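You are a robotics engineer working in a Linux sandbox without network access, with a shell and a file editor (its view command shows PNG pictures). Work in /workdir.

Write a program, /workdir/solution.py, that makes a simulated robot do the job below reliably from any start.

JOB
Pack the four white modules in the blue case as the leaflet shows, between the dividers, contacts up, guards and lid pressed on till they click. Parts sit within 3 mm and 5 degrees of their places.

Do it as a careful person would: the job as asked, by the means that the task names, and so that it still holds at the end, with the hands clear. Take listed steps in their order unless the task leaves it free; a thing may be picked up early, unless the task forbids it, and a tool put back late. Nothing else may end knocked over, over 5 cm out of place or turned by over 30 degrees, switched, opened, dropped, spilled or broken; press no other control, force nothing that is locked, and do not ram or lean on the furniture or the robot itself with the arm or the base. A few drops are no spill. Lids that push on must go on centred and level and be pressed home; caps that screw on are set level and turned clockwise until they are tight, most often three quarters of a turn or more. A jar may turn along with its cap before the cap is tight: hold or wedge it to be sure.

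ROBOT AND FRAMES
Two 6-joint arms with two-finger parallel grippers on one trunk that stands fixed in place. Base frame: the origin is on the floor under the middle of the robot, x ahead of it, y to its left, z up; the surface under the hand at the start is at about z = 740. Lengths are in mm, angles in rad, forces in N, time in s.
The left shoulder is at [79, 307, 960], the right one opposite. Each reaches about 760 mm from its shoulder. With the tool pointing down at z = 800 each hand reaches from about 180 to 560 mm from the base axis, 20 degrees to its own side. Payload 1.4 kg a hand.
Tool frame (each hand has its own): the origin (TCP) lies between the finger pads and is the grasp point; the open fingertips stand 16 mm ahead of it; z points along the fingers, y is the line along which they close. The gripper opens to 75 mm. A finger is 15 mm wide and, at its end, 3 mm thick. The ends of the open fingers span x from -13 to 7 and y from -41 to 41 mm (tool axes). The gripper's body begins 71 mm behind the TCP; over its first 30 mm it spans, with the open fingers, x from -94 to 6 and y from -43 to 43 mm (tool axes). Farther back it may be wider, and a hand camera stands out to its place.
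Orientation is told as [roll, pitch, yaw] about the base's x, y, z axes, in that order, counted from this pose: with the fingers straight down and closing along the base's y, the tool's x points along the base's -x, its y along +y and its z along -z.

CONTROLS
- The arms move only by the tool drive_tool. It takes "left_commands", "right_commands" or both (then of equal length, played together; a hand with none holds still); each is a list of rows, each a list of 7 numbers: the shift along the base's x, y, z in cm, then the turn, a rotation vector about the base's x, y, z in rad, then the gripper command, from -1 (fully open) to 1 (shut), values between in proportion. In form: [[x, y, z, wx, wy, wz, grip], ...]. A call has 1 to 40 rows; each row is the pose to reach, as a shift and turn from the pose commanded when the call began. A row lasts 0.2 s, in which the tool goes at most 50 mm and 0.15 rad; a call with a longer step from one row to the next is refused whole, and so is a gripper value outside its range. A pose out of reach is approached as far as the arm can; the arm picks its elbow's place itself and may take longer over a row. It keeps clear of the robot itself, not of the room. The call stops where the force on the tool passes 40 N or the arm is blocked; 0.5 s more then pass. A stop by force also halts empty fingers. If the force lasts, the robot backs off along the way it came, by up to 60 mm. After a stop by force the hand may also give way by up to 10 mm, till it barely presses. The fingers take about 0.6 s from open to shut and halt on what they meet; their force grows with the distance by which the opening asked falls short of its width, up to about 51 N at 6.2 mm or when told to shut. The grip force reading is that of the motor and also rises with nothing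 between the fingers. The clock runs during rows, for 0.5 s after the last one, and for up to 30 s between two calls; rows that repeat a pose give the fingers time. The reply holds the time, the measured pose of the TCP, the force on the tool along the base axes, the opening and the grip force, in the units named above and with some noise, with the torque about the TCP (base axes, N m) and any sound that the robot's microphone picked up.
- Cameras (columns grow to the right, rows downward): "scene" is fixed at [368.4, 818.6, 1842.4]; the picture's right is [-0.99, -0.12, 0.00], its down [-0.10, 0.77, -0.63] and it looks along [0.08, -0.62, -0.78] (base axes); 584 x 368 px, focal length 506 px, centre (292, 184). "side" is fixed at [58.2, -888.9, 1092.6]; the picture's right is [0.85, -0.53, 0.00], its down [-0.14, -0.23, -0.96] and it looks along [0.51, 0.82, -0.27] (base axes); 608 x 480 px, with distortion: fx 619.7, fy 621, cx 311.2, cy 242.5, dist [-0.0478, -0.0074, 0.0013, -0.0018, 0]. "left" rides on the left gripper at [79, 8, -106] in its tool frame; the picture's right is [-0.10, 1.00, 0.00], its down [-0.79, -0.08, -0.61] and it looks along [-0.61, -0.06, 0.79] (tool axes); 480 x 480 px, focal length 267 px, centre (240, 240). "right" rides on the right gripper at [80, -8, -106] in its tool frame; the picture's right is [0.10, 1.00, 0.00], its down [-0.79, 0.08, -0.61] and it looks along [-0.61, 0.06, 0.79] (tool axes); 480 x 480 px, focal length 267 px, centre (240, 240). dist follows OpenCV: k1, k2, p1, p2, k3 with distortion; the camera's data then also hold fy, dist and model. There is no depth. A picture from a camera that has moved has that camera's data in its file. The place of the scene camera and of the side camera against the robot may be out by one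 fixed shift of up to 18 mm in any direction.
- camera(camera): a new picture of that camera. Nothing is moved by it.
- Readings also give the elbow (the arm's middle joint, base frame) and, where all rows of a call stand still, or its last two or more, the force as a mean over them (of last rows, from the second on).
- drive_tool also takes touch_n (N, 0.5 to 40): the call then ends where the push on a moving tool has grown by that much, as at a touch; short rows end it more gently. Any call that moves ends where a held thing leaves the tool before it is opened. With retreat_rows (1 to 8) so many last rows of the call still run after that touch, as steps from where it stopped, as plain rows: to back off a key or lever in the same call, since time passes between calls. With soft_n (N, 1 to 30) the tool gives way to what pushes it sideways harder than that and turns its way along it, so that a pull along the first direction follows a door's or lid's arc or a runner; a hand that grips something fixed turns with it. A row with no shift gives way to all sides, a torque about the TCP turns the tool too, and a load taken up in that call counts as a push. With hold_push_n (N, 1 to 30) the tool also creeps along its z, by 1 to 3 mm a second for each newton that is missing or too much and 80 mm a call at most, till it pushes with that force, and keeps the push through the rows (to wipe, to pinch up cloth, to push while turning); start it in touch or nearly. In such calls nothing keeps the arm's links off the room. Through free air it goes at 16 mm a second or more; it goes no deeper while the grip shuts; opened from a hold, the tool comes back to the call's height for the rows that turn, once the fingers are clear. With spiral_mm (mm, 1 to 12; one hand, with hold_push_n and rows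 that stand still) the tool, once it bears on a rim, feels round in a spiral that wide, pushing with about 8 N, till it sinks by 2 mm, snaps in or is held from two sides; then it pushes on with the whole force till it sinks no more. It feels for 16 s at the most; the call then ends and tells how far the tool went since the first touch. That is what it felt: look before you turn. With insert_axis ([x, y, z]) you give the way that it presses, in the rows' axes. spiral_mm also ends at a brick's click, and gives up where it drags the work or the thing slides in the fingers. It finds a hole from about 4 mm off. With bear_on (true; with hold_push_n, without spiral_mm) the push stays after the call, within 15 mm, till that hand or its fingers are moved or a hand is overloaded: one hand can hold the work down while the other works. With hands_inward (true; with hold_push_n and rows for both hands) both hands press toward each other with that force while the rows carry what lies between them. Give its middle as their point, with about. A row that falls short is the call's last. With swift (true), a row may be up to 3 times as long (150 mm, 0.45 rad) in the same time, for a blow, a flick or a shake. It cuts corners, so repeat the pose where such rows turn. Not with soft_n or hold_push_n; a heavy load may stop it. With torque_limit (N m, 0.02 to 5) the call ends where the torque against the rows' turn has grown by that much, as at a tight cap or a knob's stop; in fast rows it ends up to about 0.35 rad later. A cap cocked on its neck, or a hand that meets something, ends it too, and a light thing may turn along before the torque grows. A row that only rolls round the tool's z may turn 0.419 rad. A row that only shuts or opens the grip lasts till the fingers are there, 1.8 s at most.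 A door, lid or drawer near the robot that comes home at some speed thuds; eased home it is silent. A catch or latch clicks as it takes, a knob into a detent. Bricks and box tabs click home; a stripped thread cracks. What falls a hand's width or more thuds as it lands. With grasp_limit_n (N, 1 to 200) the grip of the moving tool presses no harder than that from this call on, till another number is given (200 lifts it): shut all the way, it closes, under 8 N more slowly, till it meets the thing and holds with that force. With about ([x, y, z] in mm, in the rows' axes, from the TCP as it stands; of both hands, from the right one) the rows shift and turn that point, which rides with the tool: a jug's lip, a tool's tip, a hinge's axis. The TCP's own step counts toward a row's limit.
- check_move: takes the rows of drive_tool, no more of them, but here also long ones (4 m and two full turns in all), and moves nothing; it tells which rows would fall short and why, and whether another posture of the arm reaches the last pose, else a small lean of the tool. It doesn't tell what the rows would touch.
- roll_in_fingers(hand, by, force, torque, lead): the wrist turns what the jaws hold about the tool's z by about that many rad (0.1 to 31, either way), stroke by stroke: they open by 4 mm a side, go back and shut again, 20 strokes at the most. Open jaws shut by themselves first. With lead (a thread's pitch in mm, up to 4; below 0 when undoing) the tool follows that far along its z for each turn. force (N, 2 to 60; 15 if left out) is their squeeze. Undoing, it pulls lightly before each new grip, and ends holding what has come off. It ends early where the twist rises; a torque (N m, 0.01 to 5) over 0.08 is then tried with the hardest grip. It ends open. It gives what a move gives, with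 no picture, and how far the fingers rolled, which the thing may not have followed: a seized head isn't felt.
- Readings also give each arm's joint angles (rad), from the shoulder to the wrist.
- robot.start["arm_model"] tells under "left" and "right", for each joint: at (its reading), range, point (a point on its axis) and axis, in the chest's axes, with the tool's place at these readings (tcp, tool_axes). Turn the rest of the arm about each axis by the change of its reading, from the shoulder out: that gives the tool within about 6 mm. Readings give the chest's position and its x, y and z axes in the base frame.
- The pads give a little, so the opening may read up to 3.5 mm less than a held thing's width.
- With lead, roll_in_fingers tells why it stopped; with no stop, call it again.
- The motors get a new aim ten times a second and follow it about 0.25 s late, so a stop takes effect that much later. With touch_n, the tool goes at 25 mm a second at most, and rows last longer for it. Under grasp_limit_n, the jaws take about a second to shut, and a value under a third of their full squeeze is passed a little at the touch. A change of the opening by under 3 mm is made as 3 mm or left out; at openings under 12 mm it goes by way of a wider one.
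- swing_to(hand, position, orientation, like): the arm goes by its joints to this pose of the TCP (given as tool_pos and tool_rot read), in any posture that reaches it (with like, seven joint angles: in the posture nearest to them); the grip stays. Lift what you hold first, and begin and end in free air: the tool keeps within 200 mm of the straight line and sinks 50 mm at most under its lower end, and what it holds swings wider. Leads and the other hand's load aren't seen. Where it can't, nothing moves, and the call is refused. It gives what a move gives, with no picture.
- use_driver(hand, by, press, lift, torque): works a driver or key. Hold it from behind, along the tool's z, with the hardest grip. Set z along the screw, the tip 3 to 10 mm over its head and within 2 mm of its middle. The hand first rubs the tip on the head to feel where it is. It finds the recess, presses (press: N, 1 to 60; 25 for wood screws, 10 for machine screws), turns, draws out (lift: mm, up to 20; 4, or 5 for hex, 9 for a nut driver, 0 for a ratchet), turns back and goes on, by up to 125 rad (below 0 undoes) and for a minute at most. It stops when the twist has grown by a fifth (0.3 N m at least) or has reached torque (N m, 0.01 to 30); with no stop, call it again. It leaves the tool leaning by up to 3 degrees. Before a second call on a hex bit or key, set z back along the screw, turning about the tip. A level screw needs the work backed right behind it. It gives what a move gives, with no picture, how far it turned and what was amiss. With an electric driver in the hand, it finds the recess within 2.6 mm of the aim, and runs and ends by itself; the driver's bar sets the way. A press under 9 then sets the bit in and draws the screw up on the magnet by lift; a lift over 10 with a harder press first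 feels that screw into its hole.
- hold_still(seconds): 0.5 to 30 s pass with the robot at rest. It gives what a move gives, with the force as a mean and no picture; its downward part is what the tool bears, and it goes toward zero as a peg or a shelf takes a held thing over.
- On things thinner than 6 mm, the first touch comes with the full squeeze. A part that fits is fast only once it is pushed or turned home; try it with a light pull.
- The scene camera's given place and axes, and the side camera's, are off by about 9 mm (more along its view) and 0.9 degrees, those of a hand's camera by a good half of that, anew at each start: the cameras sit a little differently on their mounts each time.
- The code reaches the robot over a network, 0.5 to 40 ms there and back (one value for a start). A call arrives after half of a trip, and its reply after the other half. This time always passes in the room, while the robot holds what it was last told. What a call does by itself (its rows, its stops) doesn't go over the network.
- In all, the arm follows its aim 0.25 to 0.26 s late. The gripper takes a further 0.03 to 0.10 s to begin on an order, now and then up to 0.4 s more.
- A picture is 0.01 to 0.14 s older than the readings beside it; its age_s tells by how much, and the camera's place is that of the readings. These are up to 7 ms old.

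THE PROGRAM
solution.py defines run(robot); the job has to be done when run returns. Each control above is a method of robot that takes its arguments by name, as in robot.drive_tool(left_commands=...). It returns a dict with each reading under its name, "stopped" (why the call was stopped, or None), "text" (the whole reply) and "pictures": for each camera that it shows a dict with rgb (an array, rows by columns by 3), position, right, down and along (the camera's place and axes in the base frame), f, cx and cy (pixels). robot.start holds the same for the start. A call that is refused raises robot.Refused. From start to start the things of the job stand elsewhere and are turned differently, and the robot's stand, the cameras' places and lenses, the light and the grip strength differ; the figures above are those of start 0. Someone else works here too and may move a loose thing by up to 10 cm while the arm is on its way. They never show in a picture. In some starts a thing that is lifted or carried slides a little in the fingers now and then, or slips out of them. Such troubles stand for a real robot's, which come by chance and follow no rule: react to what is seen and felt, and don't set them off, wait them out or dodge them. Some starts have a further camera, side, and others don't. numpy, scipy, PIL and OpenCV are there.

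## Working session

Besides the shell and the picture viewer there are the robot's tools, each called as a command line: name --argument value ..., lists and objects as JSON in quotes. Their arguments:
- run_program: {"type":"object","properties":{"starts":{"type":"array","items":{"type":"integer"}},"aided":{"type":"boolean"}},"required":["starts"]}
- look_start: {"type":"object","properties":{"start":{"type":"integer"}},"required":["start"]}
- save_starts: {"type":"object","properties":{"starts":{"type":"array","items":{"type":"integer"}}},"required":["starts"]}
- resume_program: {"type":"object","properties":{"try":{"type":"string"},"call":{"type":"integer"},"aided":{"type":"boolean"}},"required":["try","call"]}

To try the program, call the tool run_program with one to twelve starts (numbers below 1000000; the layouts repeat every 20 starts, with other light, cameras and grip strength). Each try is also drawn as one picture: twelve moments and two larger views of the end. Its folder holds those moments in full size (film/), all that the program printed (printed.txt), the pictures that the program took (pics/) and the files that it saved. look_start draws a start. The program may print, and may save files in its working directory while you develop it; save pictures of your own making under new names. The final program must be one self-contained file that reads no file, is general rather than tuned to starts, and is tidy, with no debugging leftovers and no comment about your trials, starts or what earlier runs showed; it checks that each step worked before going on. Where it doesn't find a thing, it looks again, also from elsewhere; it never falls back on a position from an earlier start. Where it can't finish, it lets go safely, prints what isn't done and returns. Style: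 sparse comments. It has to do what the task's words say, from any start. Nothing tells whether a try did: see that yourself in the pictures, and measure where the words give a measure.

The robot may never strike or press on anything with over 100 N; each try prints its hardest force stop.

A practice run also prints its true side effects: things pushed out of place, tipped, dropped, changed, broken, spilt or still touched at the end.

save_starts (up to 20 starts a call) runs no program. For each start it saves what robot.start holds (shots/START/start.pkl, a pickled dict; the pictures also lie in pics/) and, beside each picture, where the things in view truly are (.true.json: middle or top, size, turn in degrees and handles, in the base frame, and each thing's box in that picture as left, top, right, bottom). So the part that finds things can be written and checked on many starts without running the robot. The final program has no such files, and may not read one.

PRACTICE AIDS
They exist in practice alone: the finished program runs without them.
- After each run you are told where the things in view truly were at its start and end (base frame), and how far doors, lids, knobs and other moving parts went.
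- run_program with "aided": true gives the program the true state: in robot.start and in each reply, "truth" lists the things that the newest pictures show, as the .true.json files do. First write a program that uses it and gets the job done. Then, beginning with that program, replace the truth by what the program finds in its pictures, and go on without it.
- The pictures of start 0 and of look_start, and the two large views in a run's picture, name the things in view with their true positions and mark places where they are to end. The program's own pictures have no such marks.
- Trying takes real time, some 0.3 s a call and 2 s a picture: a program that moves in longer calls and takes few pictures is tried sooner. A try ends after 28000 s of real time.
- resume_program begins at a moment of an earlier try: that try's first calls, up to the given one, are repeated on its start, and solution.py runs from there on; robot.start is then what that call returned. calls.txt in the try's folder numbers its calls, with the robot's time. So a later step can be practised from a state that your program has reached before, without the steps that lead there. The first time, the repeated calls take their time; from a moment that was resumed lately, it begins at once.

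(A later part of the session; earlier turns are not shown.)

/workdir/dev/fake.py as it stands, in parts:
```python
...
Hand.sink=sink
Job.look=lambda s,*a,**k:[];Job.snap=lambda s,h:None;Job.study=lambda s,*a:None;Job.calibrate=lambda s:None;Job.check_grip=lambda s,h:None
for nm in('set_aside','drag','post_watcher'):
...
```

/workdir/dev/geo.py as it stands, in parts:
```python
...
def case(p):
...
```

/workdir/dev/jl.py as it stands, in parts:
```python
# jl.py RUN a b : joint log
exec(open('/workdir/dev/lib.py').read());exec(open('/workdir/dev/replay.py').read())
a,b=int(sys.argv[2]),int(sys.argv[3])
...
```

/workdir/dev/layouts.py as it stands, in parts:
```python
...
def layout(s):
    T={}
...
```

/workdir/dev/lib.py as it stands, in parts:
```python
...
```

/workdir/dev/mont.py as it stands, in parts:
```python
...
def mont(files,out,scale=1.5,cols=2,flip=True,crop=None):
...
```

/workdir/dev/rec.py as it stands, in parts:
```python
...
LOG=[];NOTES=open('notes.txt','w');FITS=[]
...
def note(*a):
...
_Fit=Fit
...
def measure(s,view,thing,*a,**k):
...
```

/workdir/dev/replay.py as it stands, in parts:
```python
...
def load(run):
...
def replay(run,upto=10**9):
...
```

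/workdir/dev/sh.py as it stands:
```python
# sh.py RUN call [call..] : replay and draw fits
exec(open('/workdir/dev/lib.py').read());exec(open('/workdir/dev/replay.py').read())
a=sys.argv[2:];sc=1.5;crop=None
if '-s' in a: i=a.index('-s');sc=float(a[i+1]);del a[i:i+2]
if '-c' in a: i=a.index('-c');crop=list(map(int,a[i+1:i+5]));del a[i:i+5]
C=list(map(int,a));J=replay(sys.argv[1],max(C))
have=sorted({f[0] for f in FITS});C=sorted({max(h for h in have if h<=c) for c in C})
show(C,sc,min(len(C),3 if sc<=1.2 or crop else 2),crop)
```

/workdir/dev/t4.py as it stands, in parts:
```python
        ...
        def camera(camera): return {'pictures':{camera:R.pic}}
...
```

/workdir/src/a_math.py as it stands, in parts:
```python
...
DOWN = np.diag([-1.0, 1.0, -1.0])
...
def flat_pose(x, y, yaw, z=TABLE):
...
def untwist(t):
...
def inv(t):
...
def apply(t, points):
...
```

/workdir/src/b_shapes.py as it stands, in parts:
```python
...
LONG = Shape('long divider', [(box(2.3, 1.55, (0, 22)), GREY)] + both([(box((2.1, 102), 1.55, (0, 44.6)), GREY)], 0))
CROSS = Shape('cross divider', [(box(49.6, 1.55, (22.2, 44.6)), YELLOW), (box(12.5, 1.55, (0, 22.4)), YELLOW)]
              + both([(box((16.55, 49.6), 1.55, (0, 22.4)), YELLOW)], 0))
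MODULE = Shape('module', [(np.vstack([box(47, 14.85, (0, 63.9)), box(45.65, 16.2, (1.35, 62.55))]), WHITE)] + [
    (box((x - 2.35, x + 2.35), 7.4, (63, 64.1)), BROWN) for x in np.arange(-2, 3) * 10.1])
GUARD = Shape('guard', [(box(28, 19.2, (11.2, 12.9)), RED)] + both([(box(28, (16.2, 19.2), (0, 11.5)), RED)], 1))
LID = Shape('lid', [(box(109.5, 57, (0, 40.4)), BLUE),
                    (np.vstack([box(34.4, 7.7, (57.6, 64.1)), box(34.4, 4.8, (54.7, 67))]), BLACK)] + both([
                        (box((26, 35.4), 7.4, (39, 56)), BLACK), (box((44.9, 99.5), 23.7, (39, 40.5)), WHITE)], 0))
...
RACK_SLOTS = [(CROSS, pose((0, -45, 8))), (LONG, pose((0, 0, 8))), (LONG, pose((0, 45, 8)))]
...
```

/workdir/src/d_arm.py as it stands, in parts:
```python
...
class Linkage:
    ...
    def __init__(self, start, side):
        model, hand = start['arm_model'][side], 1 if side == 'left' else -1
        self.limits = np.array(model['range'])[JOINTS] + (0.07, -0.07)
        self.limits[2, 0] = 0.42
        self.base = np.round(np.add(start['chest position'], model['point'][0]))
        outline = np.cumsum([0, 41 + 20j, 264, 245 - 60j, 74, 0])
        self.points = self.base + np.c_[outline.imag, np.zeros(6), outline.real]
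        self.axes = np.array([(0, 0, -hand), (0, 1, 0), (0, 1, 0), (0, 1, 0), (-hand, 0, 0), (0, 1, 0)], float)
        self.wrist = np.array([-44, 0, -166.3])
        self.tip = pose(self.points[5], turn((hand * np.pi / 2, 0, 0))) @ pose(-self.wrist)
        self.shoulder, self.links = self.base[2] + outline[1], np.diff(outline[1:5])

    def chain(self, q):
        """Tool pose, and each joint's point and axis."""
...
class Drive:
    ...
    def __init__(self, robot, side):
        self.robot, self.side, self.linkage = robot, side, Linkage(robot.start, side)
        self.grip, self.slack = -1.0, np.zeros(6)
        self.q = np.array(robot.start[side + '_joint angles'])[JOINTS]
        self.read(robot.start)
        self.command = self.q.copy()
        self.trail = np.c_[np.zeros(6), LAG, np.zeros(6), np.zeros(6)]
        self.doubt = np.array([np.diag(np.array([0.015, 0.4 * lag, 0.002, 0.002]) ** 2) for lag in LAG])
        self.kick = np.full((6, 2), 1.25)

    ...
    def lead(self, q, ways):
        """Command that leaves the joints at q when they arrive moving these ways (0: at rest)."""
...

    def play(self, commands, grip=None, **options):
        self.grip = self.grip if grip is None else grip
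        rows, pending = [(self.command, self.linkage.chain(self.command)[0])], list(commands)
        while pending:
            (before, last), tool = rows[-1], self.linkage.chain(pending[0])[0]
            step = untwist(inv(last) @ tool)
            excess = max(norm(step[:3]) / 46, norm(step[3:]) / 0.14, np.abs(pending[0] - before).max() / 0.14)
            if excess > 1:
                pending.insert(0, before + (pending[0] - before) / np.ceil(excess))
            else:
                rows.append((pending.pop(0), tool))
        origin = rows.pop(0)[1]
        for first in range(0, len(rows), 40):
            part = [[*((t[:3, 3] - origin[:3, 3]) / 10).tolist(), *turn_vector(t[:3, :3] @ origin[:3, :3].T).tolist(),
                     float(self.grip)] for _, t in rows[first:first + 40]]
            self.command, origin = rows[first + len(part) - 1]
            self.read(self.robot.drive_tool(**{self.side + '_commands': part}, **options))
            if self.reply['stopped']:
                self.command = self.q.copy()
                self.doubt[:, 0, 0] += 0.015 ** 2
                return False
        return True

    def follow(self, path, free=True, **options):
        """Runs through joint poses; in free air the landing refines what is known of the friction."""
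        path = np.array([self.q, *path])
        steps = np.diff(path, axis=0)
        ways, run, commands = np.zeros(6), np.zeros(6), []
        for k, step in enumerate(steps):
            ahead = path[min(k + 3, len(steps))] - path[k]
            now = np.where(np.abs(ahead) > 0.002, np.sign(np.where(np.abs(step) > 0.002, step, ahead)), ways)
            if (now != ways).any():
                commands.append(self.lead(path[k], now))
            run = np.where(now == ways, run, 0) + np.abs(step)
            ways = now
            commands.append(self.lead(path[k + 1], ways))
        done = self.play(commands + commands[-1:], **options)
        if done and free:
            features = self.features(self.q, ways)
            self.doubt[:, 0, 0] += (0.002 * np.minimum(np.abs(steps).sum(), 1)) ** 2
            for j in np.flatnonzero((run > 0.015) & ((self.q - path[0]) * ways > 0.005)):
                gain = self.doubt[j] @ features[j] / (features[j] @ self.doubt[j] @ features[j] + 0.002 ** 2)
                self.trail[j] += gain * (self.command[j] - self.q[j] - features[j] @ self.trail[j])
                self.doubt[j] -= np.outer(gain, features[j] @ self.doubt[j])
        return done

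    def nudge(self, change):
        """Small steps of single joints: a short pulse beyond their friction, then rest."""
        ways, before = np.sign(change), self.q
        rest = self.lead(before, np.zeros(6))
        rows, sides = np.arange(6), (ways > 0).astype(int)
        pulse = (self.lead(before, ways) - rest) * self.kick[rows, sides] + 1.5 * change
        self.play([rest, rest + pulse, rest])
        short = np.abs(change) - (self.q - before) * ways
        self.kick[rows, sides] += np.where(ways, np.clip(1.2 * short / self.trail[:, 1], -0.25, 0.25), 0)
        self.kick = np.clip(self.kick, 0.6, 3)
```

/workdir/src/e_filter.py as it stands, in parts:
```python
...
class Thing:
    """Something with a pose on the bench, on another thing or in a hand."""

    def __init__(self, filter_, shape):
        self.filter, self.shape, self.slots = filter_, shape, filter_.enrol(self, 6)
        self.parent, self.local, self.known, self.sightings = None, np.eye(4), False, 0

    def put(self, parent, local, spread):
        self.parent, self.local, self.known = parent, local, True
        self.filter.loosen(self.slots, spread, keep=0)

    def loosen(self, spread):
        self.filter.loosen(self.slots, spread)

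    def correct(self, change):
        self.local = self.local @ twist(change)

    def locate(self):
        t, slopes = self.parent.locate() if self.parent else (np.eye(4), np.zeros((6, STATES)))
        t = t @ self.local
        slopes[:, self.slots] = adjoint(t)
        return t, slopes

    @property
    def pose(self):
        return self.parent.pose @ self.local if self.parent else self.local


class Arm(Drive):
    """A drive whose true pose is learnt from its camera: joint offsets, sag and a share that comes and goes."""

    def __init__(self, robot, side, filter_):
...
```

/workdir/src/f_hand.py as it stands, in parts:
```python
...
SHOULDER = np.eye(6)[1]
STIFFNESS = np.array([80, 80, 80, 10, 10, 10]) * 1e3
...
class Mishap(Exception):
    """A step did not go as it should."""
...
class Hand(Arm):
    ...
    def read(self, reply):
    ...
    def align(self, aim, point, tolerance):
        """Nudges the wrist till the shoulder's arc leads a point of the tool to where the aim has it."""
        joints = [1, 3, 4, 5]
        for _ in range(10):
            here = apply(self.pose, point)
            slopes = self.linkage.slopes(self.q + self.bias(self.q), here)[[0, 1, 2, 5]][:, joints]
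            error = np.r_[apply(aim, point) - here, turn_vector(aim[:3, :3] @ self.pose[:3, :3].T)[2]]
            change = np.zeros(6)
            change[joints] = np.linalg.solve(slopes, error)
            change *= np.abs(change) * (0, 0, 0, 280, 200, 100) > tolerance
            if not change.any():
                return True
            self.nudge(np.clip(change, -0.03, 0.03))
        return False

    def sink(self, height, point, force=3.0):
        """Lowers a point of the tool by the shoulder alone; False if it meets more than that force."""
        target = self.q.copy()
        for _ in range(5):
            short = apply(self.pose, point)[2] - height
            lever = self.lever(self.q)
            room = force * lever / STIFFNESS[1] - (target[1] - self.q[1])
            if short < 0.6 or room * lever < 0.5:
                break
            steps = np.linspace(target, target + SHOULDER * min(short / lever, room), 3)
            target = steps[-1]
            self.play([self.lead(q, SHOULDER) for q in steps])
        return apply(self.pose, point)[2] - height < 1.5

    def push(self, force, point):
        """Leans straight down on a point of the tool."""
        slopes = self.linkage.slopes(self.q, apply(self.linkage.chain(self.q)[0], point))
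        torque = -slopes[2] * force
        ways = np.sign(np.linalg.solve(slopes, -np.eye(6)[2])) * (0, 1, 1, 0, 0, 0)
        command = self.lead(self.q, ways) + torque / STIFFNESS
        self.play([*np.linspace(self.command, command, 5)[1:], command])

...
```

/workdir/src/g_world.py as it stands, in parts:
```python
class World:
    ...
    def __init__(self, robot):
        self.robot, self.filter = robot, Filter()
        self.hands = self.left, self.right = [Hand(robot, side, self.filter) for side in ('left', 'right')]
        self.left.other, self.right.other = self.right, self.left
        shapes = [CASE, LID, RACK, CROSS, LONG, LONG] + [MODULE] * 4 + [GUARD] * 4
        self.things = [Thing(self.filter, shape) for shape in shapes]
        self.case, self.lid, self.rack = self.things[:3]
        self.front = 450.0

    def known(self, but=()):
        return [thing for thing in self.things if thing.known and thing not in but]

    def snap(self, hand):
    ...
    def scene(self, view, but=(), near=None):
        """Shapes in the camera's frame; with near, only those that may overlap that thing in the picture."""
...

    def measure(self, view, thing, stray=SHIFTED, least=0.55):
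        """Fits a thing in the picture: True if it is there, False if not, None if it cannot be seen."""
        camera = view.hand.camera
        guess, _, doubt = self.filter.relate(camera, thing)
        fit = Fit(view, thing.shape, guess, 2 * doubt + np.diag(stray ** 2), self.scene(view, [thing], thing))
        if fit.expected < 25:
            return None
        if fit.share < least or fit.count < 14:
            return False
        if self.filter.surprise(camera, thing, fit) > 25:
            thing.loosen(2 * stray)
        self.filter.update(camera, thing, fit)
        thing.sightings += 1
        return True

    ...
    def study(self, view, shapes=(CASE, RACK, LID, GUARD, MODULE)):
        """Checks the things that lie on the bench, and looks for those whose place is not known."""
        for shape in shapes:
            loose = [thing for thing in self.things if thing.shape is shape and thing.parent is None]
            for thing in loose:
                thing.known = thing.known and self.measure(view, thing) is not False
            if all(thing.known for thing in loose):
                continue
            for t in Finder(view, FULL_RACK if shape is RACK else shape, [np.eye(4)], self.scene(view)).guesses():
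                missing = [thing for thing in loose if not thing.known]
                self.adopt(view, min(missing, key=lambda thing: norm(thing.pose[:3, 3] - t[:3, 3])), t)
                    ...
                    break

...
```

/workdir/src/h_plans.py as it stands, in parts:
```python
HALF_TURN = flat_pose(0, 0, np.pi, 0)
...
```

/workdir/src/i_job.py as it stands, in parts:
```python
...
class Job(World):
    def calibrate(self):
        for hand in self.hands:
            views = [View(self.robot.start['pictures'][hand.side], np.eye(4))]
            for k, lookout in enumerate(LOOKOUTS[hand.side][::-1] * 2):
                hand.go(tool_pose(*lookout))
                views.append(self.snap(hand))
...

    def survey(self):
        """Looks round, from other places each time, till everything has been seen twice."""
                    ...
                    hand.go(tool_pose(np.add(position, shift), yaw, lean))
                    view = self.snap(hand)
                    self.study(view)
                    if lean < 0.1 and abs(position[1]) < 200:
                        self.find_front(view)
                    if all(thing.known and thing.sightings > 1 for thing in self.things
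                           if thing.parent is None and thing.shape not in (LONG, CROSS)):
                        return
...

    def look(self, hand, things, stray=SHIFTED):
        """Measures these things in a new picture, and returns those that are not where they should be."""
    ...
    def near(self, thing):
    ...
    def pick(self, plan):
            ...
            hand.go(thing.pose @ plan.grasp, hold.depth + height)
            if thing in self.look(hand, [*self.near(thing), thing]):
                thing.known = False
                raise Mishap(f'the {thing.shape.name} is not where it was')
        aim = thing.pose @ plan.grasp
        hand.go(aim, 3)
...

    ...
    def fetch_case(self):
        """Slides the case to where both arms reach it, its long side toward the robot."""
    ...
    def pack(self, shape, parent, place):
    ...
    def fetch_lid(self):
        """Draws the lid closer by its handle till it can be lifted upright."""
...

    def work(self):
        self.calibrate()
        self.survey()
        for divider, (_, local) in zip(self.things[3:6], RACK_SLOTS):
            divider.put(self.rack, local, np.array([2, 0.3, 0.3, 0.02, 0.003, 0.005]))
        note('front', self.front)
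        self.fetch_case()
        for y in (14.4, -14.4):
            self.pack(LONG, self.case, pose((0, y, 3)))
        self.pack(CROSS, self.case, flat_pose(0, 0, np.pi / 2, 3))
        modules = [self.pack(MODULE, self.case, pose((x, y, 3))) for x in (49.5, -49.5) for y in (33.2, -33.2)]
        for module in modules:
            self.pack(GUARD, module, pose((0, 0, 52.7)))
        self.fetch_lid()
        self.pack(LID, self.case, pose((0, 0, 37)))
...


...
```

```bash
cd /workdir && python3 - <<'E'
p='src/d_arm.py';s=open(p).read()
s=s.replace("self.limits[2, 0] = 0.42","self.limits[2, 0] = 0.5")
s=s.replace("""        self.command = self.q.copy()
        self.trail""","""        self.command = None
        self.trail""")
s=s.replace("np.diag(np.array([0.015, 0.4 * lag, 0.002, 0.002]) ** 2)","np.diag(np.array([0.004, 0.3 * lag, 0.001, 0.001]) ** 2)")
s=s.replace("""    def play(self, commands, grip=None, **options):
""","""    def anchor(self):
        \"\"\"Commands the present pose outright, so that the steps which follow start from a known command.\"\"\"
        command = self.q.copy()
        tool = self.linkage.chain(command)[0]
        angles = Rotation.from_matrix(tool[:3, :3] @ DOWN).as_euler('xyz')
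        self.read(self.robot.swing_to(hand=self.side, position=tool[:3, 3].tolist(), orientation=angles.tolist(),
                                      like=np.insert(command, 2, 0).tolist()))
        self.command = command

    def play(self, commands, grip=None, **options):
""")
s=s.replace("""                self.command = self.q.copy()
                self.doubt[:, 0, 0] += 0.015 ** 2
""","""                self.command = self.q.copy()
""")
s=s.replace("self.doubt[:, 0, 0] += (0.002 * np.minimum","self.doubt[:, 0, 0] += (0.001 * np.minimum")
a=s.index('    def nudge(')
s=s[:a]+'''    def nudge(self, change, rest):
        """Small steps of single joints: a short pulse beyond their friction. The others keep their rest."""
        ways, before = np.sign(change), self.q
        rest = np.where(ways, self.lead(before, np.zeros(6)), rest)
        rows, sides = np.arange(6), (ways > 0).astype(int)
        friction = self.lead(before, ways) - self.lead(before, np.zeros(6))
        self.play([rest, rest + friction * self.kick[rows, sides] + 1.4 * change, rest + change])
        short = np.abs(change) - (self.q - before) * ways
        self.kick[rows, sides] += np.where(ways, np.clip(1.2 * short / self.trail[:, 1], -0.25, 0.25), 0)
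        self.kick = np.clip(self.kick, 0.6, 3)
'''
s=s.replace("self.command = None","self.command = self.q.copy()")
open(p,'w').write(s)
p='src/f_hand.py';s=open(p).read()
s=s.replace("        joints = [1, 3, 4, 5]\n","        joints, rest = [1, 3, 4, 5], self.lead(self.q, np.zeros(6))\n")
s=s.replace("            self.nudge(np.clip(change, -0.03, 0.03))\n","            self.nudge(np.clip(change, -0.03, 0.03), rest)\n            rest = self.command\n")
a=s.index('    def sink(');b=s.index('    def push(')
s=s[:a]+'''    def sink(self, height, point, force=3.0):
        """Lowers a point of the tool by the shoulder alone; False if it meets more than that force."""
        command = np.where(SHOULDER, self.lead(self.q, SHOULDER) - 0.008, self.lead(self.q, np.zeros(6)))
        for _ in range(8):
            short, lever = apply(self.pose, point)[2] - height, self.lever(self.q)
            room = force * lever / STIFFNESS[1] + self.lead(self.q, SHOULDER)[1] - command[1]
            if short < 0.6 or room < 0.002:
                break
            steps = np.linspace(command, command + SHOULDER * min(max(short / lever, 0.003), room), 3)
            command = steps[-1]
            self.play(steps)
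        return apply(self.pose, point)[2] - height < 1.5

'''+s[b:]
open(p,'w').write(s)
p='src/g_world.py';s=open(p).read()
s=s.replace("""        self.front = 450.0
""","""        self.front = 450.0
        for divider, (_, local) in zip(self.things[3:6], RACK_SLOTS):
            divider.put(self.rack, local, np.array([2, 0.3, 0.3, 0.02, 0.003, 0.005]))
""")
s=s.replace("return [thing for thing in self.things if thing.known and thing not in but]","return [thing for thing in self.things if thing.placed and thing not in but]")
s=s.replace("least=0.55","least=0.6").replace("self.measure(view, thing) is not False","self.measure(view, thing, least=0.7) is not False")
open(p,'w').write(s)
p='src/e_filter.py';s=open(p).read()
s=s.replace("""    @property
    def pose(self):
        return self.parent.pose @ self.local if self.parent else self.local
""","""    @property
    def pose(self):
        return self.parent.pose @ self.local if self.parent else self.local

    @property
    def placed(self):
        return self.known and (not isinstance(self.parent, Thing) or self.parent.placed)
""")
open(p,'w').write(s)
p='src/i_job.py';s=open(p).read()
s=s.replace("""        for divider, (_, local) in zip(self.things[3:6], RACK_SLOTS):
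            divider.put(self.rack, local, np.array([2, 0.3, 0.3, 0.02, 0.003, 0.005]))
""","")
s=s.replace("""for thing in self.things
                           if thing.parent is None and thing.shape not in (LONG, CROSS)):""","for thing in self.things if thing.parent is None):")
s=s.replace("""        for hand in self.hands:
            views = [""","""        for hand in self.hands:
            hand.anchor()
        for hand in self.hands:
            views = [""")
s=s.replace("""            if thing in self.look(hand, [*self.near(thing), thing]):
                thing.known = False
                raise Mishap(f'the {thing.shape.name} is not where it was')
""","""            view = self.snap(hand)
            lost = [t for t in [*self.near(thing), thing] if self.measure(view, t, least=0.7 if t is thing else 0.4) is False]
            if lost:
                self.study(view, {t.shape for t in lost})
                raise Mishap(f'the {lost[0].shape.name} is not where it was')
""")
s=s.replace("""    def work(self):
        self.calibrate()
        self.survey()
        note('front', self.front)
        self.fetch_case()
        for y in (14.4, -14.4):
            self.pack(LONG, self.case, pose((0, y, 3)))
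        self.pack(CROSS, self.case, flat_pose(0, 0, np.pi / 2, 3))
        modules = [self.pack(MODULE, self.case, pose((x, y, 3))) for x in (49.5, -49.5) for y in (33.2, -33.2)]
        for module in modules:
            self.pack(GUARD, module, pose((0, 0, 52.7)))
        self.fetch_lid()
        self.pack(LID, self.case, pose((0, 0, 37)))
""","""    def attempt(self, step, *details):
        for _ in range(4):
            try:
                return step(*details)
            except Mishap as mishap:
                note('MISHAP', mishap)
                if any(hand.held for hand in self.hands):
                    raise
                if not all(thing.known for thing in self.things):
                    self.survey()
        raise Mishap('too many')

    def work(self):
        self.calibrate()
        self.survey()
        note('front', self.front)
        self.attempt(self.fetch_case)
        for y in (14.4, -14.4):
            self.attempt(self.pack, LONG, self.case, pose((0, y, 3)))
        self.attempt(self.pack, CROSS, self.case, flat_pose(0, 0, np.pi / 2, 3))
        modules = [self.attempt(self.pack, MODULE, self.case, pose((x, y, 3))) for x in (49.5, -49.5) for y in (33.2, -33.2)]
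        for module in modules:
            self.attempt(self.pack, GUARD, module, pose((0, 0, 52.7)))
        self.attempt(self.fetch_lid)
        self.attempt(self.pack, LID, self.case, pose((0, 0, 37)))
""")
open(p,'w').write(s)
E
sed -i 's/Job.look=lambda s,\*a,\*\*k:\[\];/Job.look=lambda s,*a,**k:[];Job.measure=lambda s,*a,**k:True;/' dev/fake.py; python3 dev/fake.py 0 10 && python3 dev/build.py rec.py
```

```text
0 ok gap 17 rows 1446 aside 1 drag 2 4s gL lL0/4 lL0/14 cL mR mR mR8/0 mR gL8/0 gL gL gL8/4 lR lR
10 ok gap 14 rows 1360 aside 2 drag 1 4s gL gL lL lL0/4 cL mR mR mR mR gL8/0 gL gL gL8/0 lR lR
```

run_program --starts '[0,10]' --aided true

```text
start 0: the program ran to its end; ended at 237 s after 131 calls; force stops 0; side effects: wp long1 is still touched; picture: runs/016_start0/film.png
truly, at the start (base frame, mm): transit case middle [572.0, -127.0, 764.0], turned -23.0 degrees; long divider middle [595.0, 180.0, 771.0], turned -90.0 degrees; long divider middle [640.0, 180.0, 771.0], turned -90.0 degrees; cross divider middle [550.0, 180.0, 771.0], turned -90.0 degrees; white module middle [418.0, -283.0, 772.0], turned 10.0 degrees; white module middle [461.0, -351.0, 772.0], turned -2.0 degrees; white module middle [453.0, -411.0, 772.0], turned -12.0 degrees; white module middle [453.0, -525.0, 772.0], turned 14.0 degrees; contact guard middle [510.0, 27.0, 746.0], turned 35.0 degrees; contact guard middle [407.0, 44.0, 746.0], turned 127.0 degrees; contact guard middle [370.0, 199.0, 746.0], turned -29.0 degrees; contact guard middle [401.0, 320.0, 746.0], turned 12.0 degrees; case lid middle [612.0, -422.0, 773.0], turned -97.0 degrees
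truly, at the end (base frame, mm): transit case middle [370.0, -6.0, 764.0], turned -88.0 degrees; long divider middle [385.0, -6.0, 767.0], turned 92.0 degrees; long divider middle [639.0, 180.0, 772.0], turned -90.0 degrees; cross divider middle [550.0, 180.0, 771.0], turned -90.0 degrees; white module middle [418.0, -283.0, 772.0], turned 10.0 degrees; white module middle [461.0, -351.0, 772.0], turned -2.0 degrees; white module middle [453.0, -411.0, 772.0], turned -12.0 degrees; white module middle [453.0, -525.0, 772.0], turned 14.0 degrees; contact guard middle [510.0, 27.0, 746.0], turned 35.0 degrees; contact guard middle [344.0, 428.0, 746.0], turned -155.0 degrees; contact guard middle [370.0, 199.0, 746.0], turned -29.0 degrees; contact guard middle [401.0, 320.0, 746.0], turned 12.0 degrees; case lid middle [612.0, -422.0, 773.0], turned -97.0 degrees; leaflet middle [866.0, -159.0, 873.0], turned -102.0 degrees
'the {self.side} arm was stopped: {self.reply["stopped"]}')
<run_path>.Mishap: the left arm was stopped: stopped in row 26 (left hand): the arm was blocked; the commanded pose is now the measured one

start 10: the program ran to its end; ended at 394 s after 267 calls; force stops 0; side effects: wp cross is still touched; picture: runs/016_start10/film.png
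truly, at the start (base frame, mm): transit case middle [536.0, -47.0, 764.0], turned -90.0 degrees; long divider middle [545.0, 230.0, 771.0], turned -90.0 degrees; long divider middle [590.0, 230.0, 771.0], turned -90.0 degrees; cross divider middle [500.0, 230.0, 771.0], turned -90.0 degrees; white module middle [370.0, -209.0, 772.0], turned 18.0 degrees; white module middle [398.0, -298.0, 772.0], turned -8.0 degrees; white module middle [406.0, -369.0, 772.0], turned 9.0 degrees; white module middle [462.0, -471.0, 772.0], turned 13.0 degrees; contact guard middle [330.0, 61.0, 746.0], turned -3.0 degrees; contact guard middle [376.0, 148.0, 746.0], turned -28.0 degrees; contact guard middle [462.0, 130.0, 746.0], turned -22.0 degrees; contact guard middle [415.0, 294.0, 746.0], turned -46.0 degrees; case lid middle [560.0, -296.0, 773.0], turned -85.0 degrees
truly, at the end (base frame, mm): transit case middle [363.0, -45.0, 764.0], turned -88.0 degrees; long divider middle [347.0, -43.0, 789.0], turned -88.0 degrees; long divider middle [377.0, -45.0, 767.0], turned 92.0 degrees; cross divider middle [364.0, -47.0, 825.0], turned 2.0 degrees; white module middle [327.0, -442.0, 772.0], turned -30.0 degrees; white module middle [398.0, -298.0, 772.0], turned -8.0 degrees; white module middle [406.0, -369.0, 772.0], turned 9.0 degrees; white module middle [462.0, -471.0, 772.0], turned 13.0 degrees; contact guard middle [367.0, 403.0, 746.0], turned 20.0 degrees; contact guard middle [376.0, 148.0, 746.0], turned -28.0 degrees; contact guard middle [462.0, 130.0, 746.0], turned -22.0 degrees; contact guard middle [415.0, 294.0, 746.0], turned -46.0 degrees; case lid middle [560.0, -296.0, 773.0], turned -85.0 degrees
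rent, local)
    ~~~~~~~~~^^^^^^^^^^^^^^^^^^^^^
  File "solution.py", line 1260, in seat
    raise Mishap(f'the {thing.shape.name} does not go in')
<run_path>.Mishap: the cross divider does not go in
```

```bash
cd /workdir; cat runs/016_start0/notes.txt runs/016_start10/notes.txt | grep -v '^ *[~^]*$' | grep -v '^  ' | cut -c1-150
```

```text
18   fit right rack False 0.69 66 127
38   fit left rack False 0.64 59 93
40 front 294.00
40 slide right [[ 560.97 -130.7    -0.42] [ 415.49  -70.35   -0.42] [ 360.    -10.     -1.57]] [guard]
47 pick error [-0.33 -0.18 -0.59 -0.   -0.01  0.  ]
48 width 44.10
59 slide right [[ 562.58 -135.46   -0.43] [ 461.29 -117.73   -0.43] [ 360.    -10.     -1.57]] []
70 pick error [ 0.06  0.3   0.18  0.    0.   -0.  ]
71 width 11.60
77 PACK long divider left [594.79 175.08 748.09] [-0.22 -0.11  3.13]
93 pick error [-0.54  2.35  2.68 -0.01  0.   -0.  ]
94 width 2.20
97 watch [ 0.62 -0.47  2.36  0.51  1.34 -0.28] [ 266.46 -126.28  965.64]
100 hover [-0.29  4.76 65.87  9.55 -2.48 -0.05]
105 near [ -1.93  -0.92  51.04 -14.36   1.6   -5.74]
107 aligned True [ -1.63  -1.6   51.14 -18.72  -0.05  -0.42]
111 sunk True [  1.55   1.11  39.61  -2.27 -19.22  -0.56]
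112 down [-0.88 -0.77  1.73 -4.88 -1.17 -2.34]
113 push 5 [-1.12 -0.18  0.77 -2.34  0.32 -2.04] [0.20 -1.50 7.50]
118 seated [-0.77  1.01  3.83 34.75 -3.63  0.75] [[] []]
118 PACK long divider left [639.7  172.05 748.39] [-0.   -0.38  3.12]
128 pick error [ 0.3   1.54  1.45 -0.01 -0.    0.  ]
129 width 4.10
131 STOPPED stopped in row 26 (left hand): the arm was blocked; the commanded pose is now the measured one
131 MISHAP the left arm was stopped: stopped in row 26 (left hand): the arm was blocked; the commanded pose is now the measured one
131 ~~~~~~~~~~~^^
<run_path>.Mishap: the left arm was stopped: stopped in row 26 (left hand): the arm was blocked; the commanded pose is now the measured one
131 real 210.85 cpu 26.53
16   fit right case False 0.47 133 298
16   fit right rack False 0.22 20 169
16   fit right guard False 0.21 19 86
16   fit right guard False 0.00 0 79
16   fit right guard False 0.13 10 89
26 front 249.00
26 slide right [[525.9  -58.35   1.54] [435.45 -54.17   1.56] [345.   -50.     1.57]] [module guard]
37 pick error [-0.39  0.22  0.75  0.01  0.01 -0.  ]
38 width 31.70
41   fit right module False 0.40 27 59
48 slide right [[524.45 -60.19   1.54] [434.72 -55.09   1.48] [345.   -50.     1.42]] [guard]
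57 pick error [0.4  1.1  0.02 0.   0.   0.  ]
58 width 43.90
67 slide right [[520.96 -54.09   1.55] [432.98 -52.05   1.56] [345.   -50.     1.57]] []
71   fit right guard True 0.42 33 66
75 pick error [-0.11  0.22  0.25  0.01  0.01 -0.  ]
76 width 6.60
82 PACK long divider left [535.01 223.49 748.77] [0. 0. 0.]
94 pick error [ 0.19  0.29  0.76 -0.    0.    0.  ]
95 width 2.00
97 watch [ 0.01 -0.55  2.56  0.51  0.88  0.39] [ 251.27 -182.17  946.13]
100 hover [-0.39 -5.23 61.86 -3.75 16.33  2.31]
105 near [ 5.57  0.62 50.69 12.41 -5.43 -4.62]
110 aligned True [ 2.02  1.24 51.   17.29  8.47 -0.91]
114 sunk True [-1.2  -0.84 40.43  4.13 28.03 -1.03]
115 down [ 0.92  0.72 23.77 16.53 10.26 -0.06]
116 push 5 [ 0.04  0.11 23.21 14.99 12.46 -0.07] [-2.50 1.00 7.60]
117 push 15 [ 0.36 -0.65 21.54 12.65 13.19 -1.18] [-0.50 -1.60 16.80]
118 push 28 [-2.47 -5.01 13.99 -2.29 26.15 -3.34] [-0.80 -2.10 27.30]
122   fit right long divider False 0.16 13 81
123   fit left long divider False 0.24 46 245
123 seated [0. 0. 0. 0. 0. 0.] [[long divider] [long divider]]
123 PACK long divider left [578.83 222.52 748.94] [0.   0.   3.14]
134 pick error [-0.32  0.46  2.29 -0.01  0.01  0.  ]
135 width 2.00
139 hover [-2.67  2.93 64.    9.74 -5.46  4.02]
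146 near [ 0.93  0.33 48.63 -4.89 -9.72 -1.46]
148 aligned True [-0.74 -0.14 46.82 -6.04 -3.07 -1.51]
149 sunk True [  0.99   1.02  40.23   1.23 -13.16  -1.42]
150 down [ 0.1   1.57  0.9   3.27 -4.46 -1.48]
151 push 5 [ 0.43  2.22 -0.35  4.27 -5.79 -2.22] [1.20 -1.60 10.00]
156 seated [ 0.23  2.48  2.51 44.89  8.61  1.72] [[] []]
156 PACK cross divider left [489.64 223.94 749.06] [0. 0. 0.]
165 pick error [ 0.11  0.45 -0.2   0.    0.    0.  ]
166 width 2.30
170   fit left long divider False 0.46 101 224
170   fit left long divider False 0.52 152 229
170 hover [ 0.36  0.06 62.41 12.53 15.46 -0.64]
183   fit left long divider False 0.31 127 226
183   fit left long divider False 0.54 156 229
183 near [ 0.07  0.69 58.89  1.68 -3.13  2.7 ]
193 aligned False [ 0.57  0.16 58.99 -1.99 -6.57  2.65]
194 sunk False [ 0.33  0.42 58.13 -0.93 -5.57  2.67]
207   fit left long divider False 0.10 52 238
207   fit left long divider False 0.58 163 230
207 near [ 1.03  0.56 59.   -1.33 -8.97  1.85]
217 aligned False [  1.39  -0.36  59.33  -7.46 -12.43   1.76]
218 sunk False [  1.04   0.02  58.55  -5.91 -10.98   1.78]
231   fit left long divider False 0.09 45 246
231   fit left long divider False 0.55 162 240
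231 near [  1.37  -0.5   59.3   -8.71 -12.57   1.28]
241 aligned False [  2.16  -2.67  59.79 -17.35 -14.98   1.11]
243 sunk False [  1.78  -2.24  58.44 -15.45 -13.2    1.15]
256   fit left long divider False 0.08 56 243
256   fit left long divider False 0.54 159 237
256 near [  1.97  -2.24  59.28 -16.56 -12.28   0.64]
266 aligned False [  1.81  -2.66  59.4  -20.5  -13.44   0.55]
267 sunk False [  1.54  -2.35  58.7  -19.47 -12.49   0.57]
267 MISHAP the cross divider does not go in
267 Traceback (most recent call last):
<run_path>.Mishap: the cross divider does not go in
267 real 401.18 cpu 28.94
```

```bash
cd /workdir && python3 dev/sh.py 016_start10 99 100 104 105 122 123 -s 1.1; python3 dev/jl.py 016_start10 100 122; python3 dev/jl.py 016_start0 119 131
```

```text
101 l follow dq  -12    3   35  -61   -4  -14 | c-q   -8   21   11  -10  -10  -10 | rest   -2   -1   -4   -2    1   -2 | lag    7   20   12   11    9    9 | [329.9 -29.3 845.1] [ 0. -0.  1.] 2.0
102 l nudge  dq    0   -1   -1    0    2    0 | c-q   -2    1   -2   -4   -1   -2 | rest   -2   -1   -3   -1    1   -2 | lag    7   20   12   11    9    9 | [329.9 -29.4 845.3] [-2.  0.  0.] 2.0
103 l nudge  dq    1   -0   -0   -2    0    0 | c-q   -3    1   -2   -2   -1   -2 | rest   -2   -1   -3   -1    1   -2 | lag    7   20   12   11    9    9 | [330.2 -29.8 845.4] [-0.  0.  0.] 2.0
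106 l nudge  dq    2    0   -0    6    7    2 | c-q   -4   -1   -3    3    5    1 | rest   -2   -1   -3   -1    1   -2 | lag    7   20   12   11    9    9 | [329.9 -28.7 845.6] [-0.  1.  0.] 2.0
107 l nudge  dq   -2    0    0    0    7    4 | c-q   -2   -1   -3    5    0   -1 | rest   -2   -1   -3   -1    1   -2 | lag    7   20   12   11    9    9 | [330.6 -28.1 845.8] [ 1.  0. -0.] 2.0
108 l nudge  dq   -0   -0    0    1   -2   -0 | c-q   -2   -1   -3    3    2   -1 | rest   -2   -1   -3   -1    1   -2 | lag    7   20   12   11    9    9 | [330.4 -27.8 845.8] [ 0.  1. -1.] 2.0
109 l nudge  dq    0   -0   -0    9    2    0 | c-q   -2   -1   -3   -6    0   -1 | rest   -2   -1   -3   -1    1   -2 | lag    7   20   12   11    9    9 | [329.2 -26.1 846.2] [1. 1. 0.] 2.0
110 l nudge  dq    1    0   -0   -7   -2   -0 | c-q   -4   -1   -3    2    2   -1 | rest   -2   -1   -3   -1    1   -2 | lag    7   20   12   11    9    9 | [329.9 -27.1 846. ] [-1.  2. -1.] 2.0
111 l sink   dq   -1   12    0   -2   -0    0 | c-q   -0   23   -3    1    1   -2 | rest   -2   -1   -3   -1    1   -2 | lag    7   20   12   11    9    9 | [329.4 -26.4 841.4] [-2.  1. -0.] 2.0
112 l sink   dq    0   13   -0    2    2   -0 | c-q   -1   22   -3   -1   -1   -2 | rest   -2   -1   -3   -1    1   -2 | lag    7   20   12   11    9    9 | [328.5 -25.1 836.1] [-1.  3.  1.] 2.0
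113 l sink   dq    1    0    0    0    0   -0 | c-q   -2   25   -3   -1   -1   -2 | rest   -2   -1   -3   -1    1   -2 | lag    7   20   12   11    9    9 | [328.5 -25.  836.1] [-1.  2.  2.] 2.0
114 l sink   dq   -0    1    0   -2    0    0 | c-q   -2   27   -3    1   -1   -2 | rest   -2   -1   -3   -1    1   -2 | lag    7   20   12   11    9    9 | [328.5 -24.9 835.8] [-0. -0.  2.] 2.0
115 l follow dq   -1    4   61  -85   -4    1 | c-q  -16   51   51  -84  -24  -20 | rest   -2   -1   -3   -1    1   -2 | lag    7   20   12   11    9    9 | [329.3 -26.2 818.8] [-1. -4. 11.] 2.0
116 l push   dq    2   -1    3   -0    0    0 | c-q   -3   48   21   -1   -6   -1 | rest   -2   -1   -3   -1    1   -2 | lag    7   20   12   11    9    9 | [328.7 -25.4 818.3] [-2.  1.  8.] 2.0
117 l push   dq    1    5   -0   -2   -2   -1 | c-q   -3   97   55   -2  -16    0 | rest   -2   -1   -3   -1    1   -2 | lag    7   20   12   11    9    9 | [328.1 -25.8 816.6] [-0. -2. 17.] 2.0
118 l push   dq    2   14    7   -2   -5    1 | c-q   -4  158   86   -6  -29   -1 | rest   -2   -1   -3   -1    1   -2 | lag    7   20   13   11    9    9 | [324.5 -23.7 809.4] [-1. -2. 27.] 2.0
119 l relax  dq   -1  -19  -10    6   10    0 | c-q   -1   18    7   -7   -9   -2 | rest   -2   -1   -3   -1    1   -2 | lag    7   20   12   11    9    9 | [328.  -26.8 818.8] [-4.  4.  1.] 2.0
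120 l open_t dq   -2    0   -2    0   -5   -0 | c-q    1   18    9   -7   -4   -2 | rest   -2   -1   -3   -1    1   -2 | lag    7   20   12   11    9    9 | [328.2 -27.4 819.1] [-1.  2.  1.] 19.1
121 l follow dq   -0  -36  -63  106    3   -1 | c-q   -2  -24  -25   17   -2   -1 | rest   -2   -1   -3   -1    1   -2 | lag    7   20   12   11    9    9 | [327.2 -26.  850.4] [ 2.  1. -2.] 19.1
120 l follow dq -729  220 -496 -130  -82 2374 | c-q   -4   24  -14   -6   -6    5 | rest    0   -5    3   -2   -0   -1 | lag    5   26   12   10   10    9 | [643.1 190.9 845. ] [-8.  0. -0.] 27.2
122 l follow dq    0   46   -9   19    0   -2 | c-q   -0   33  -36   21    1    2 | rest    0   -3    1    0    1   -2 | lag    5   26   12   10   10    9 | [634.9 191.9 821.2] [-8.  1.  0.] 27.2
124 l follow dq    1   11   49  -60    1    0 | c-q   -1   25   19  -19    0   -0 | rest    0   -0   -5    4    1   -2 | lag    5   26   14   11   10    9 | [635.7 191.7 803.8] [0. 0. 2.] 27.2
125 l nudge  dq    0   -0   -5   -5   -0    0 | c-q    0   -0    2   -3    1   -2 | rest    0   -0   -3    1    1   -2 | lag    5   26   15   12   10    9 | [637.8 191.5 805.4] [-1.  0. -0.] 27.2
126 l sink   dq    1    4    8   -3    0   -0 | c-q   -1   26  -11    4    1   -2 | rest    0   -0   -3    1    1   -2 | lag    5   26   15   12   10    9 | [636.2 191.7 800.9] [-8.  0.  1.] 27.2
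127 l sink   dq    0   -1    1   -2   -0   -0 | c-q   -1   31  -13    6    1   -2 | rest    0   -0   -3    1    1   -2 | lag    5   26   15   12   10    9 | [636.2 191.7 800.6] [-0.  0.  1.] 27.2
128 l sink   dq   -1    7   -1    2    0    0 | c-q   -1   27  -11    4    1   -2 | rest    0   -0   -3    1    1   -2 | lag    5   26   15   12   10    9 | [635.2 191.8 796.8] [-6.  1.  0.] 27.2
129 l close  dq   -1   -1    1    1   -0    7 | c-q    1    1   -4    0    1   -9 | rest    0   -0   -3    1    1   -2 | lag    5   26   15   12   10    9 | [635.2 191.8 796.9] [ 1. -0.  1.] 4.1
130 r follow dq -864  354 -342  723  231   22 | c-q   -9   16  -19   11   11    5 | rest    0   -2   -0   -1    0   -2 | lag    6   11   14   10   13    8 | [ 234.3 -358.5  965.5] [-2.  1. -1.] 18.5
131 l follow dq   40  -33   44  -48  119 -147 | c-q    0    0    0    0    0    0 | rest    0   -0   -3    1    1   -2 | lag    5   26   15   12   10    9 | [633.8 189.2 799.6] [ 1. -2. -4.] 6.4
Mishap the left arm was stopped: stopped in row 26 (left hand): the arm was blocked; the commanded pose is now the measured one
```

View /workdir/view/a.png

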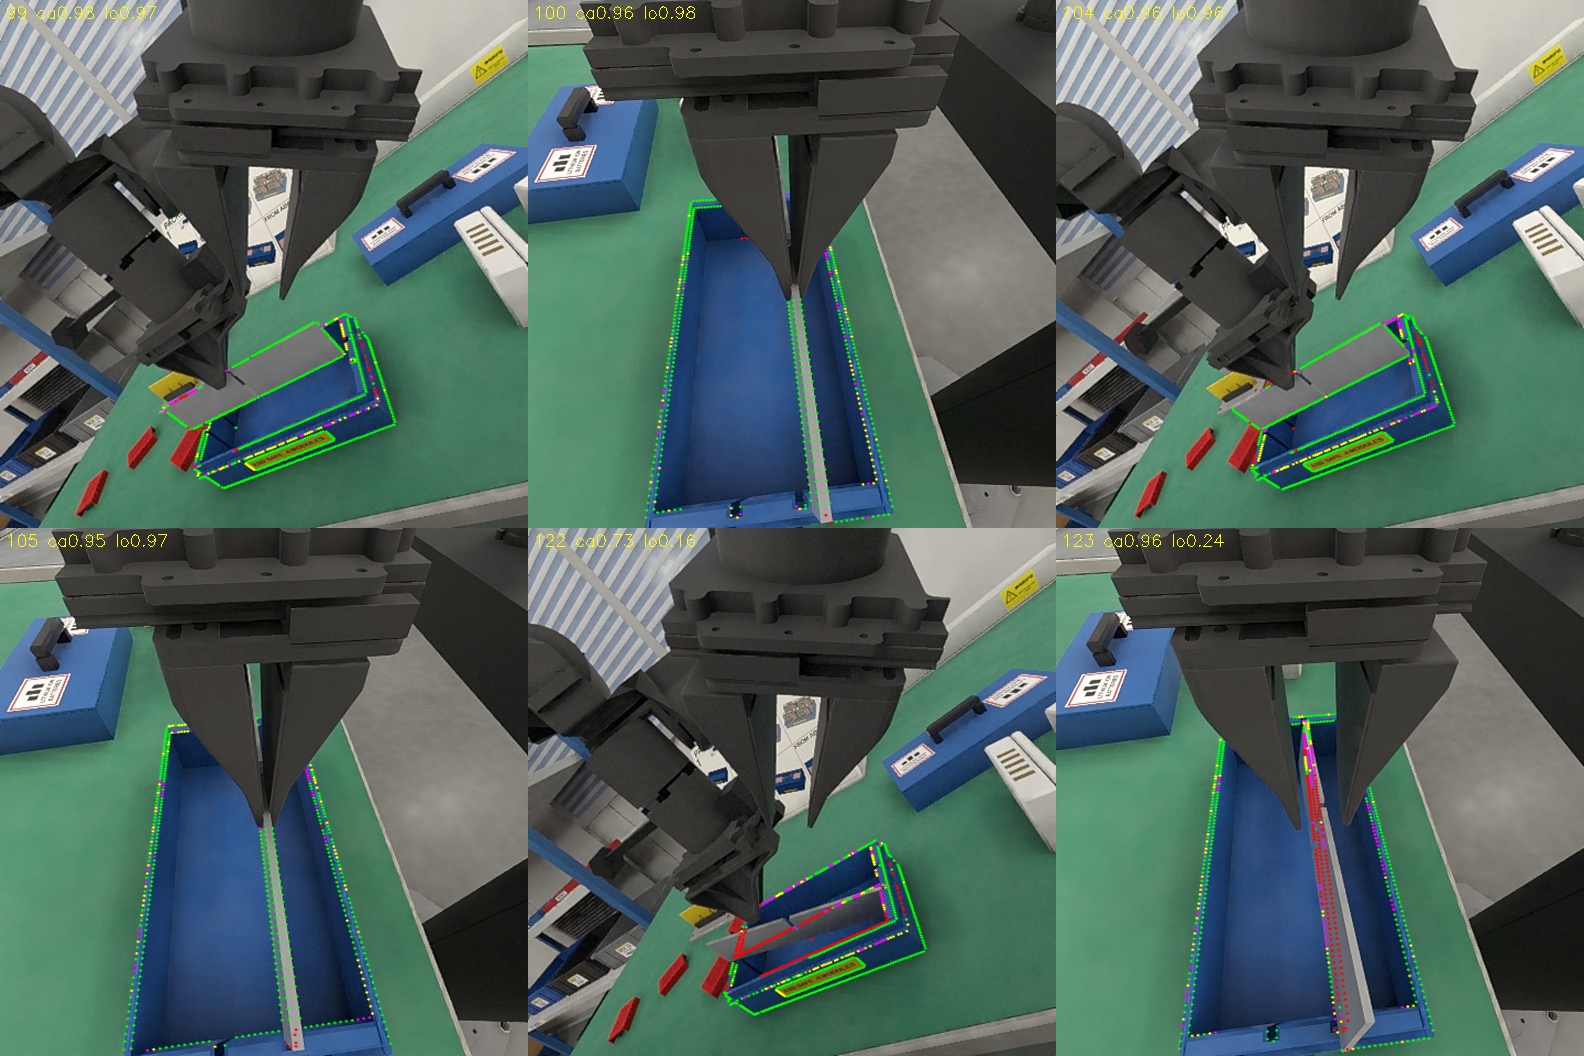

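```bash
cd /workdir && cat > dev/t8.py <<'E'
exec(open('/workdir/dev/lib.py').read());exec(open('/workdir/dev/replay.py').read())
np.set_printoptions(precision=2)
_look=Job.look
def look(s,hand,things,*a):
    h=[x for x in s.hands if x.held]
    if not h or h[0].held.shape is not LONG: return _look(s,hand,things,*a)
    th=h[0].held;sc=np.array([1,1,1,1e3,1e3,1e3])
    def rel(c,t):
        r=inv(c)@t
        if r[0,0]<0: r=r@HALF_TURN
        return untwist(r)*sc
    before=rel(s.case.pose,th.pose);r=_look(s,hand,things,*a);v=FITS[-1][1]
    D=np.diag(np.square([5,5,5,.03,.03,.03]))
    F=[_Fit(v,t.shape,inv(hand.camera.pose)@t.pose,D,s.scene(v,[t],t)) for t in(s.case,th)]
    sd=np.sqrt(np.diag(np.linalg.inv(F[1].information+F[1].prior)+np.linalg.inv(F[0].information+F[0].prior)))*sc
    print(len(LOG),hand.side[0],'pred',before,'post',rel(s.case.pose,th.pose),'solo',rel(F[0].pose,F[1].pose),'sd',sd[:3])
    return r
Job.look=look
for run in sys.argv[1:]: LOG.clear();replay(run,160)
E
python3 dev/t8.py 016_start10 016_start0 | sed 's/  */ /g'
```

```text
99 r pred [-0.37 14.16 69.57 -4.55 -0.32 -5.05] post [ -0.2 21.03 66.05 6.48 -13.46 0.17] solo [-0.52 21.98 66.51 0.22 -7.93 -3.67] sd [1.03 1.18 1.13]
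100 l pred [ -0.2 21.03 66.05 6.48 -13.46 0.17] post [ 0.39 19.63 64.86 3.75 -16.33 2.31] solo [ -0.04 20.1 64.63 -16.27 -27.12 2.91] sd [5. 0.3 3.25]
104 r pred [ -2.22 13.54 55.02 -10.07 3.86 -1.79] post [-2.47 13.14 53.73 4.15 2.52 1.84] solo [-3.97 15.5 56.38 -8.78 8.33 -5.44] sd [1.02 1.18 1.17]
105 l pred [-2.47 13.14 53.73 4.15 2.52 1.84] post [ -5.57 13.78 53.69 -12.41 5.43 -4.62] solo [ -1.74 14.34 54.33 -40.12 5.38 -4.26] sd [1.1 0.29 3.3 ]
138 r pred [ -2.86 -14.26 70.76 3.64 5.84 -2.02] post [-0.73 -8.56 67.76 14.25 -0.52 -2.54] solo [-1.25 -7.69 68.24 24.87 2.04 -6.71] sd [1.09 1.4 1.11]
139 l pred [-0.73 -8.56 67.76 14.25 -0.52 -2.54] post [ -2.67 -11.47 67. 9.74 -5.46 4.02] solo [ -0.62 -11.19 65.87 1.54 -0.02 5.92] sd [1.83 0.22 2.77]
145 r pred [ -1.2 -14.39 51.17 -1.15 -4.04 -0.92] post [ 0.77 -13.64 52.02 -2.94 -8.91 -0.71] solo [ -0.09 -11.95 53.22 14.2 -2.31 -7.54] sd [1.15 1.47 1.28]
146 l pred [ 0.77 -13.64 52.02 -2.94 -8.91 -0.71] post [ 0.93 -14.07 51.63 -4.89 -9.72 -1.46] solo [ 0.38 -14.08 50.81 -9.82 -11.34 -3.06] sd [1.95 0.26 2.79]
99 r pred [-0.49 14.09 70.07 -0.15 -0.32 -1.49] post [ 1.39 8.21 70. -20.38 0.42 -2.24] solo [ 3.07 6.34 71.22 -13.69 -4.4 -8.9 ] sd [1.58 1.2 1.24]
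100 l pred [ 1.39 8.21 70. -20.38 0.42 -2.24] post [ 0.29 9.64 68.87 -9.55 2.48 -0.05] solo [ 0.59 9.28 69.59 6.26 15.6 -0.26] sd [0.78 0.36 3.14]
104 r pred [ 1.94 15.87 53.2 12.47 -2.31 -6.4 ] post [ 2.15 15.26 54. 10.11 -2.12 -6.55] solo [ 3.64 13.14 55.68 6.44 -4.78 -9.87] sd [1.62 1.24 1.39]
105 l pred [ 2.15 15.26 54. 10.11 -2.12 -6.55] post [ 1.93 15.32 54.04 14.36 -1.6 -5.74] solo [ 2.11 14.75 55.53 38.33 7.89 -6.75] sd [0.78 0.35 3.17]
Mishap the left arm was stopped: stopped in row 26 (left hand): the arm was blocked; the commanded pose is now the measured one
```

```bash
cd /workdir && python3 - <<'E'
import sys;sys.path.insert(0,'dev')
from layouts import layout
import collections
c=collections.Counter((t['name'],tuple(t['size']),t['centre'][2]) for s in range(20) for t in layout(s))
for k,v in c.items(): print(k,v)
E
cat > dev/zoom.py <<'E'
# zoom.py RUN call x0 y0 x1 y1 [call x0 ...] (flipped picture coords, 480 px)
exec(open('/workdir/dev/lib.py').read());exec(open('/workdir/dev/replay.py').read())
st,L=load(sys.argv[1]);a=list(map(int,sys.argv[2:]));ims=[]
for c,x0,y0,x1,y1 in np.reshape(a,(-1,5)):
    while L[c-1][0]!='camera': c-=1
    p=list(L[c-1][2]['pictures'].values())[0];im=cv2.imdecode(p['rgb'],1)[::-1,::-1,::-1][y0:y1,x0:x1]
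    s=520/max(im.shape[:2]);im=(255*(im/255.)**.6).astype(np.uint8);ims.append(cv2.resize(im,None,fx=s,fy=s,interpolation=cv2.INTER_CUBIC))
mont(ims,'/workdir/view/a.png',1,min(3,len(ims)),False)
E
python3 dev/zoom.py 016_start10 100 100 400 220 480 100 220 400 340 480 123 150 110 290 220 99 250 270 370 390 99 130 340 250 460 156 130 380 330 480
```

```text
('transit case', (220.0, 115.0, 48.0), 764.0) 20
('long divider', (204.0, 3.0, 46.0), 771.0) 40
('cross divider', (99.0, 3.0, 46.0), 771.0) 20
('white module', (94.0, 32.0, 64.0), 772.0) 80
('contact guard', (56.0, 38.0, 13.0), 746.0) 80
('case lid', (219.0, 114.0, 67.0), 773.0) 20
```

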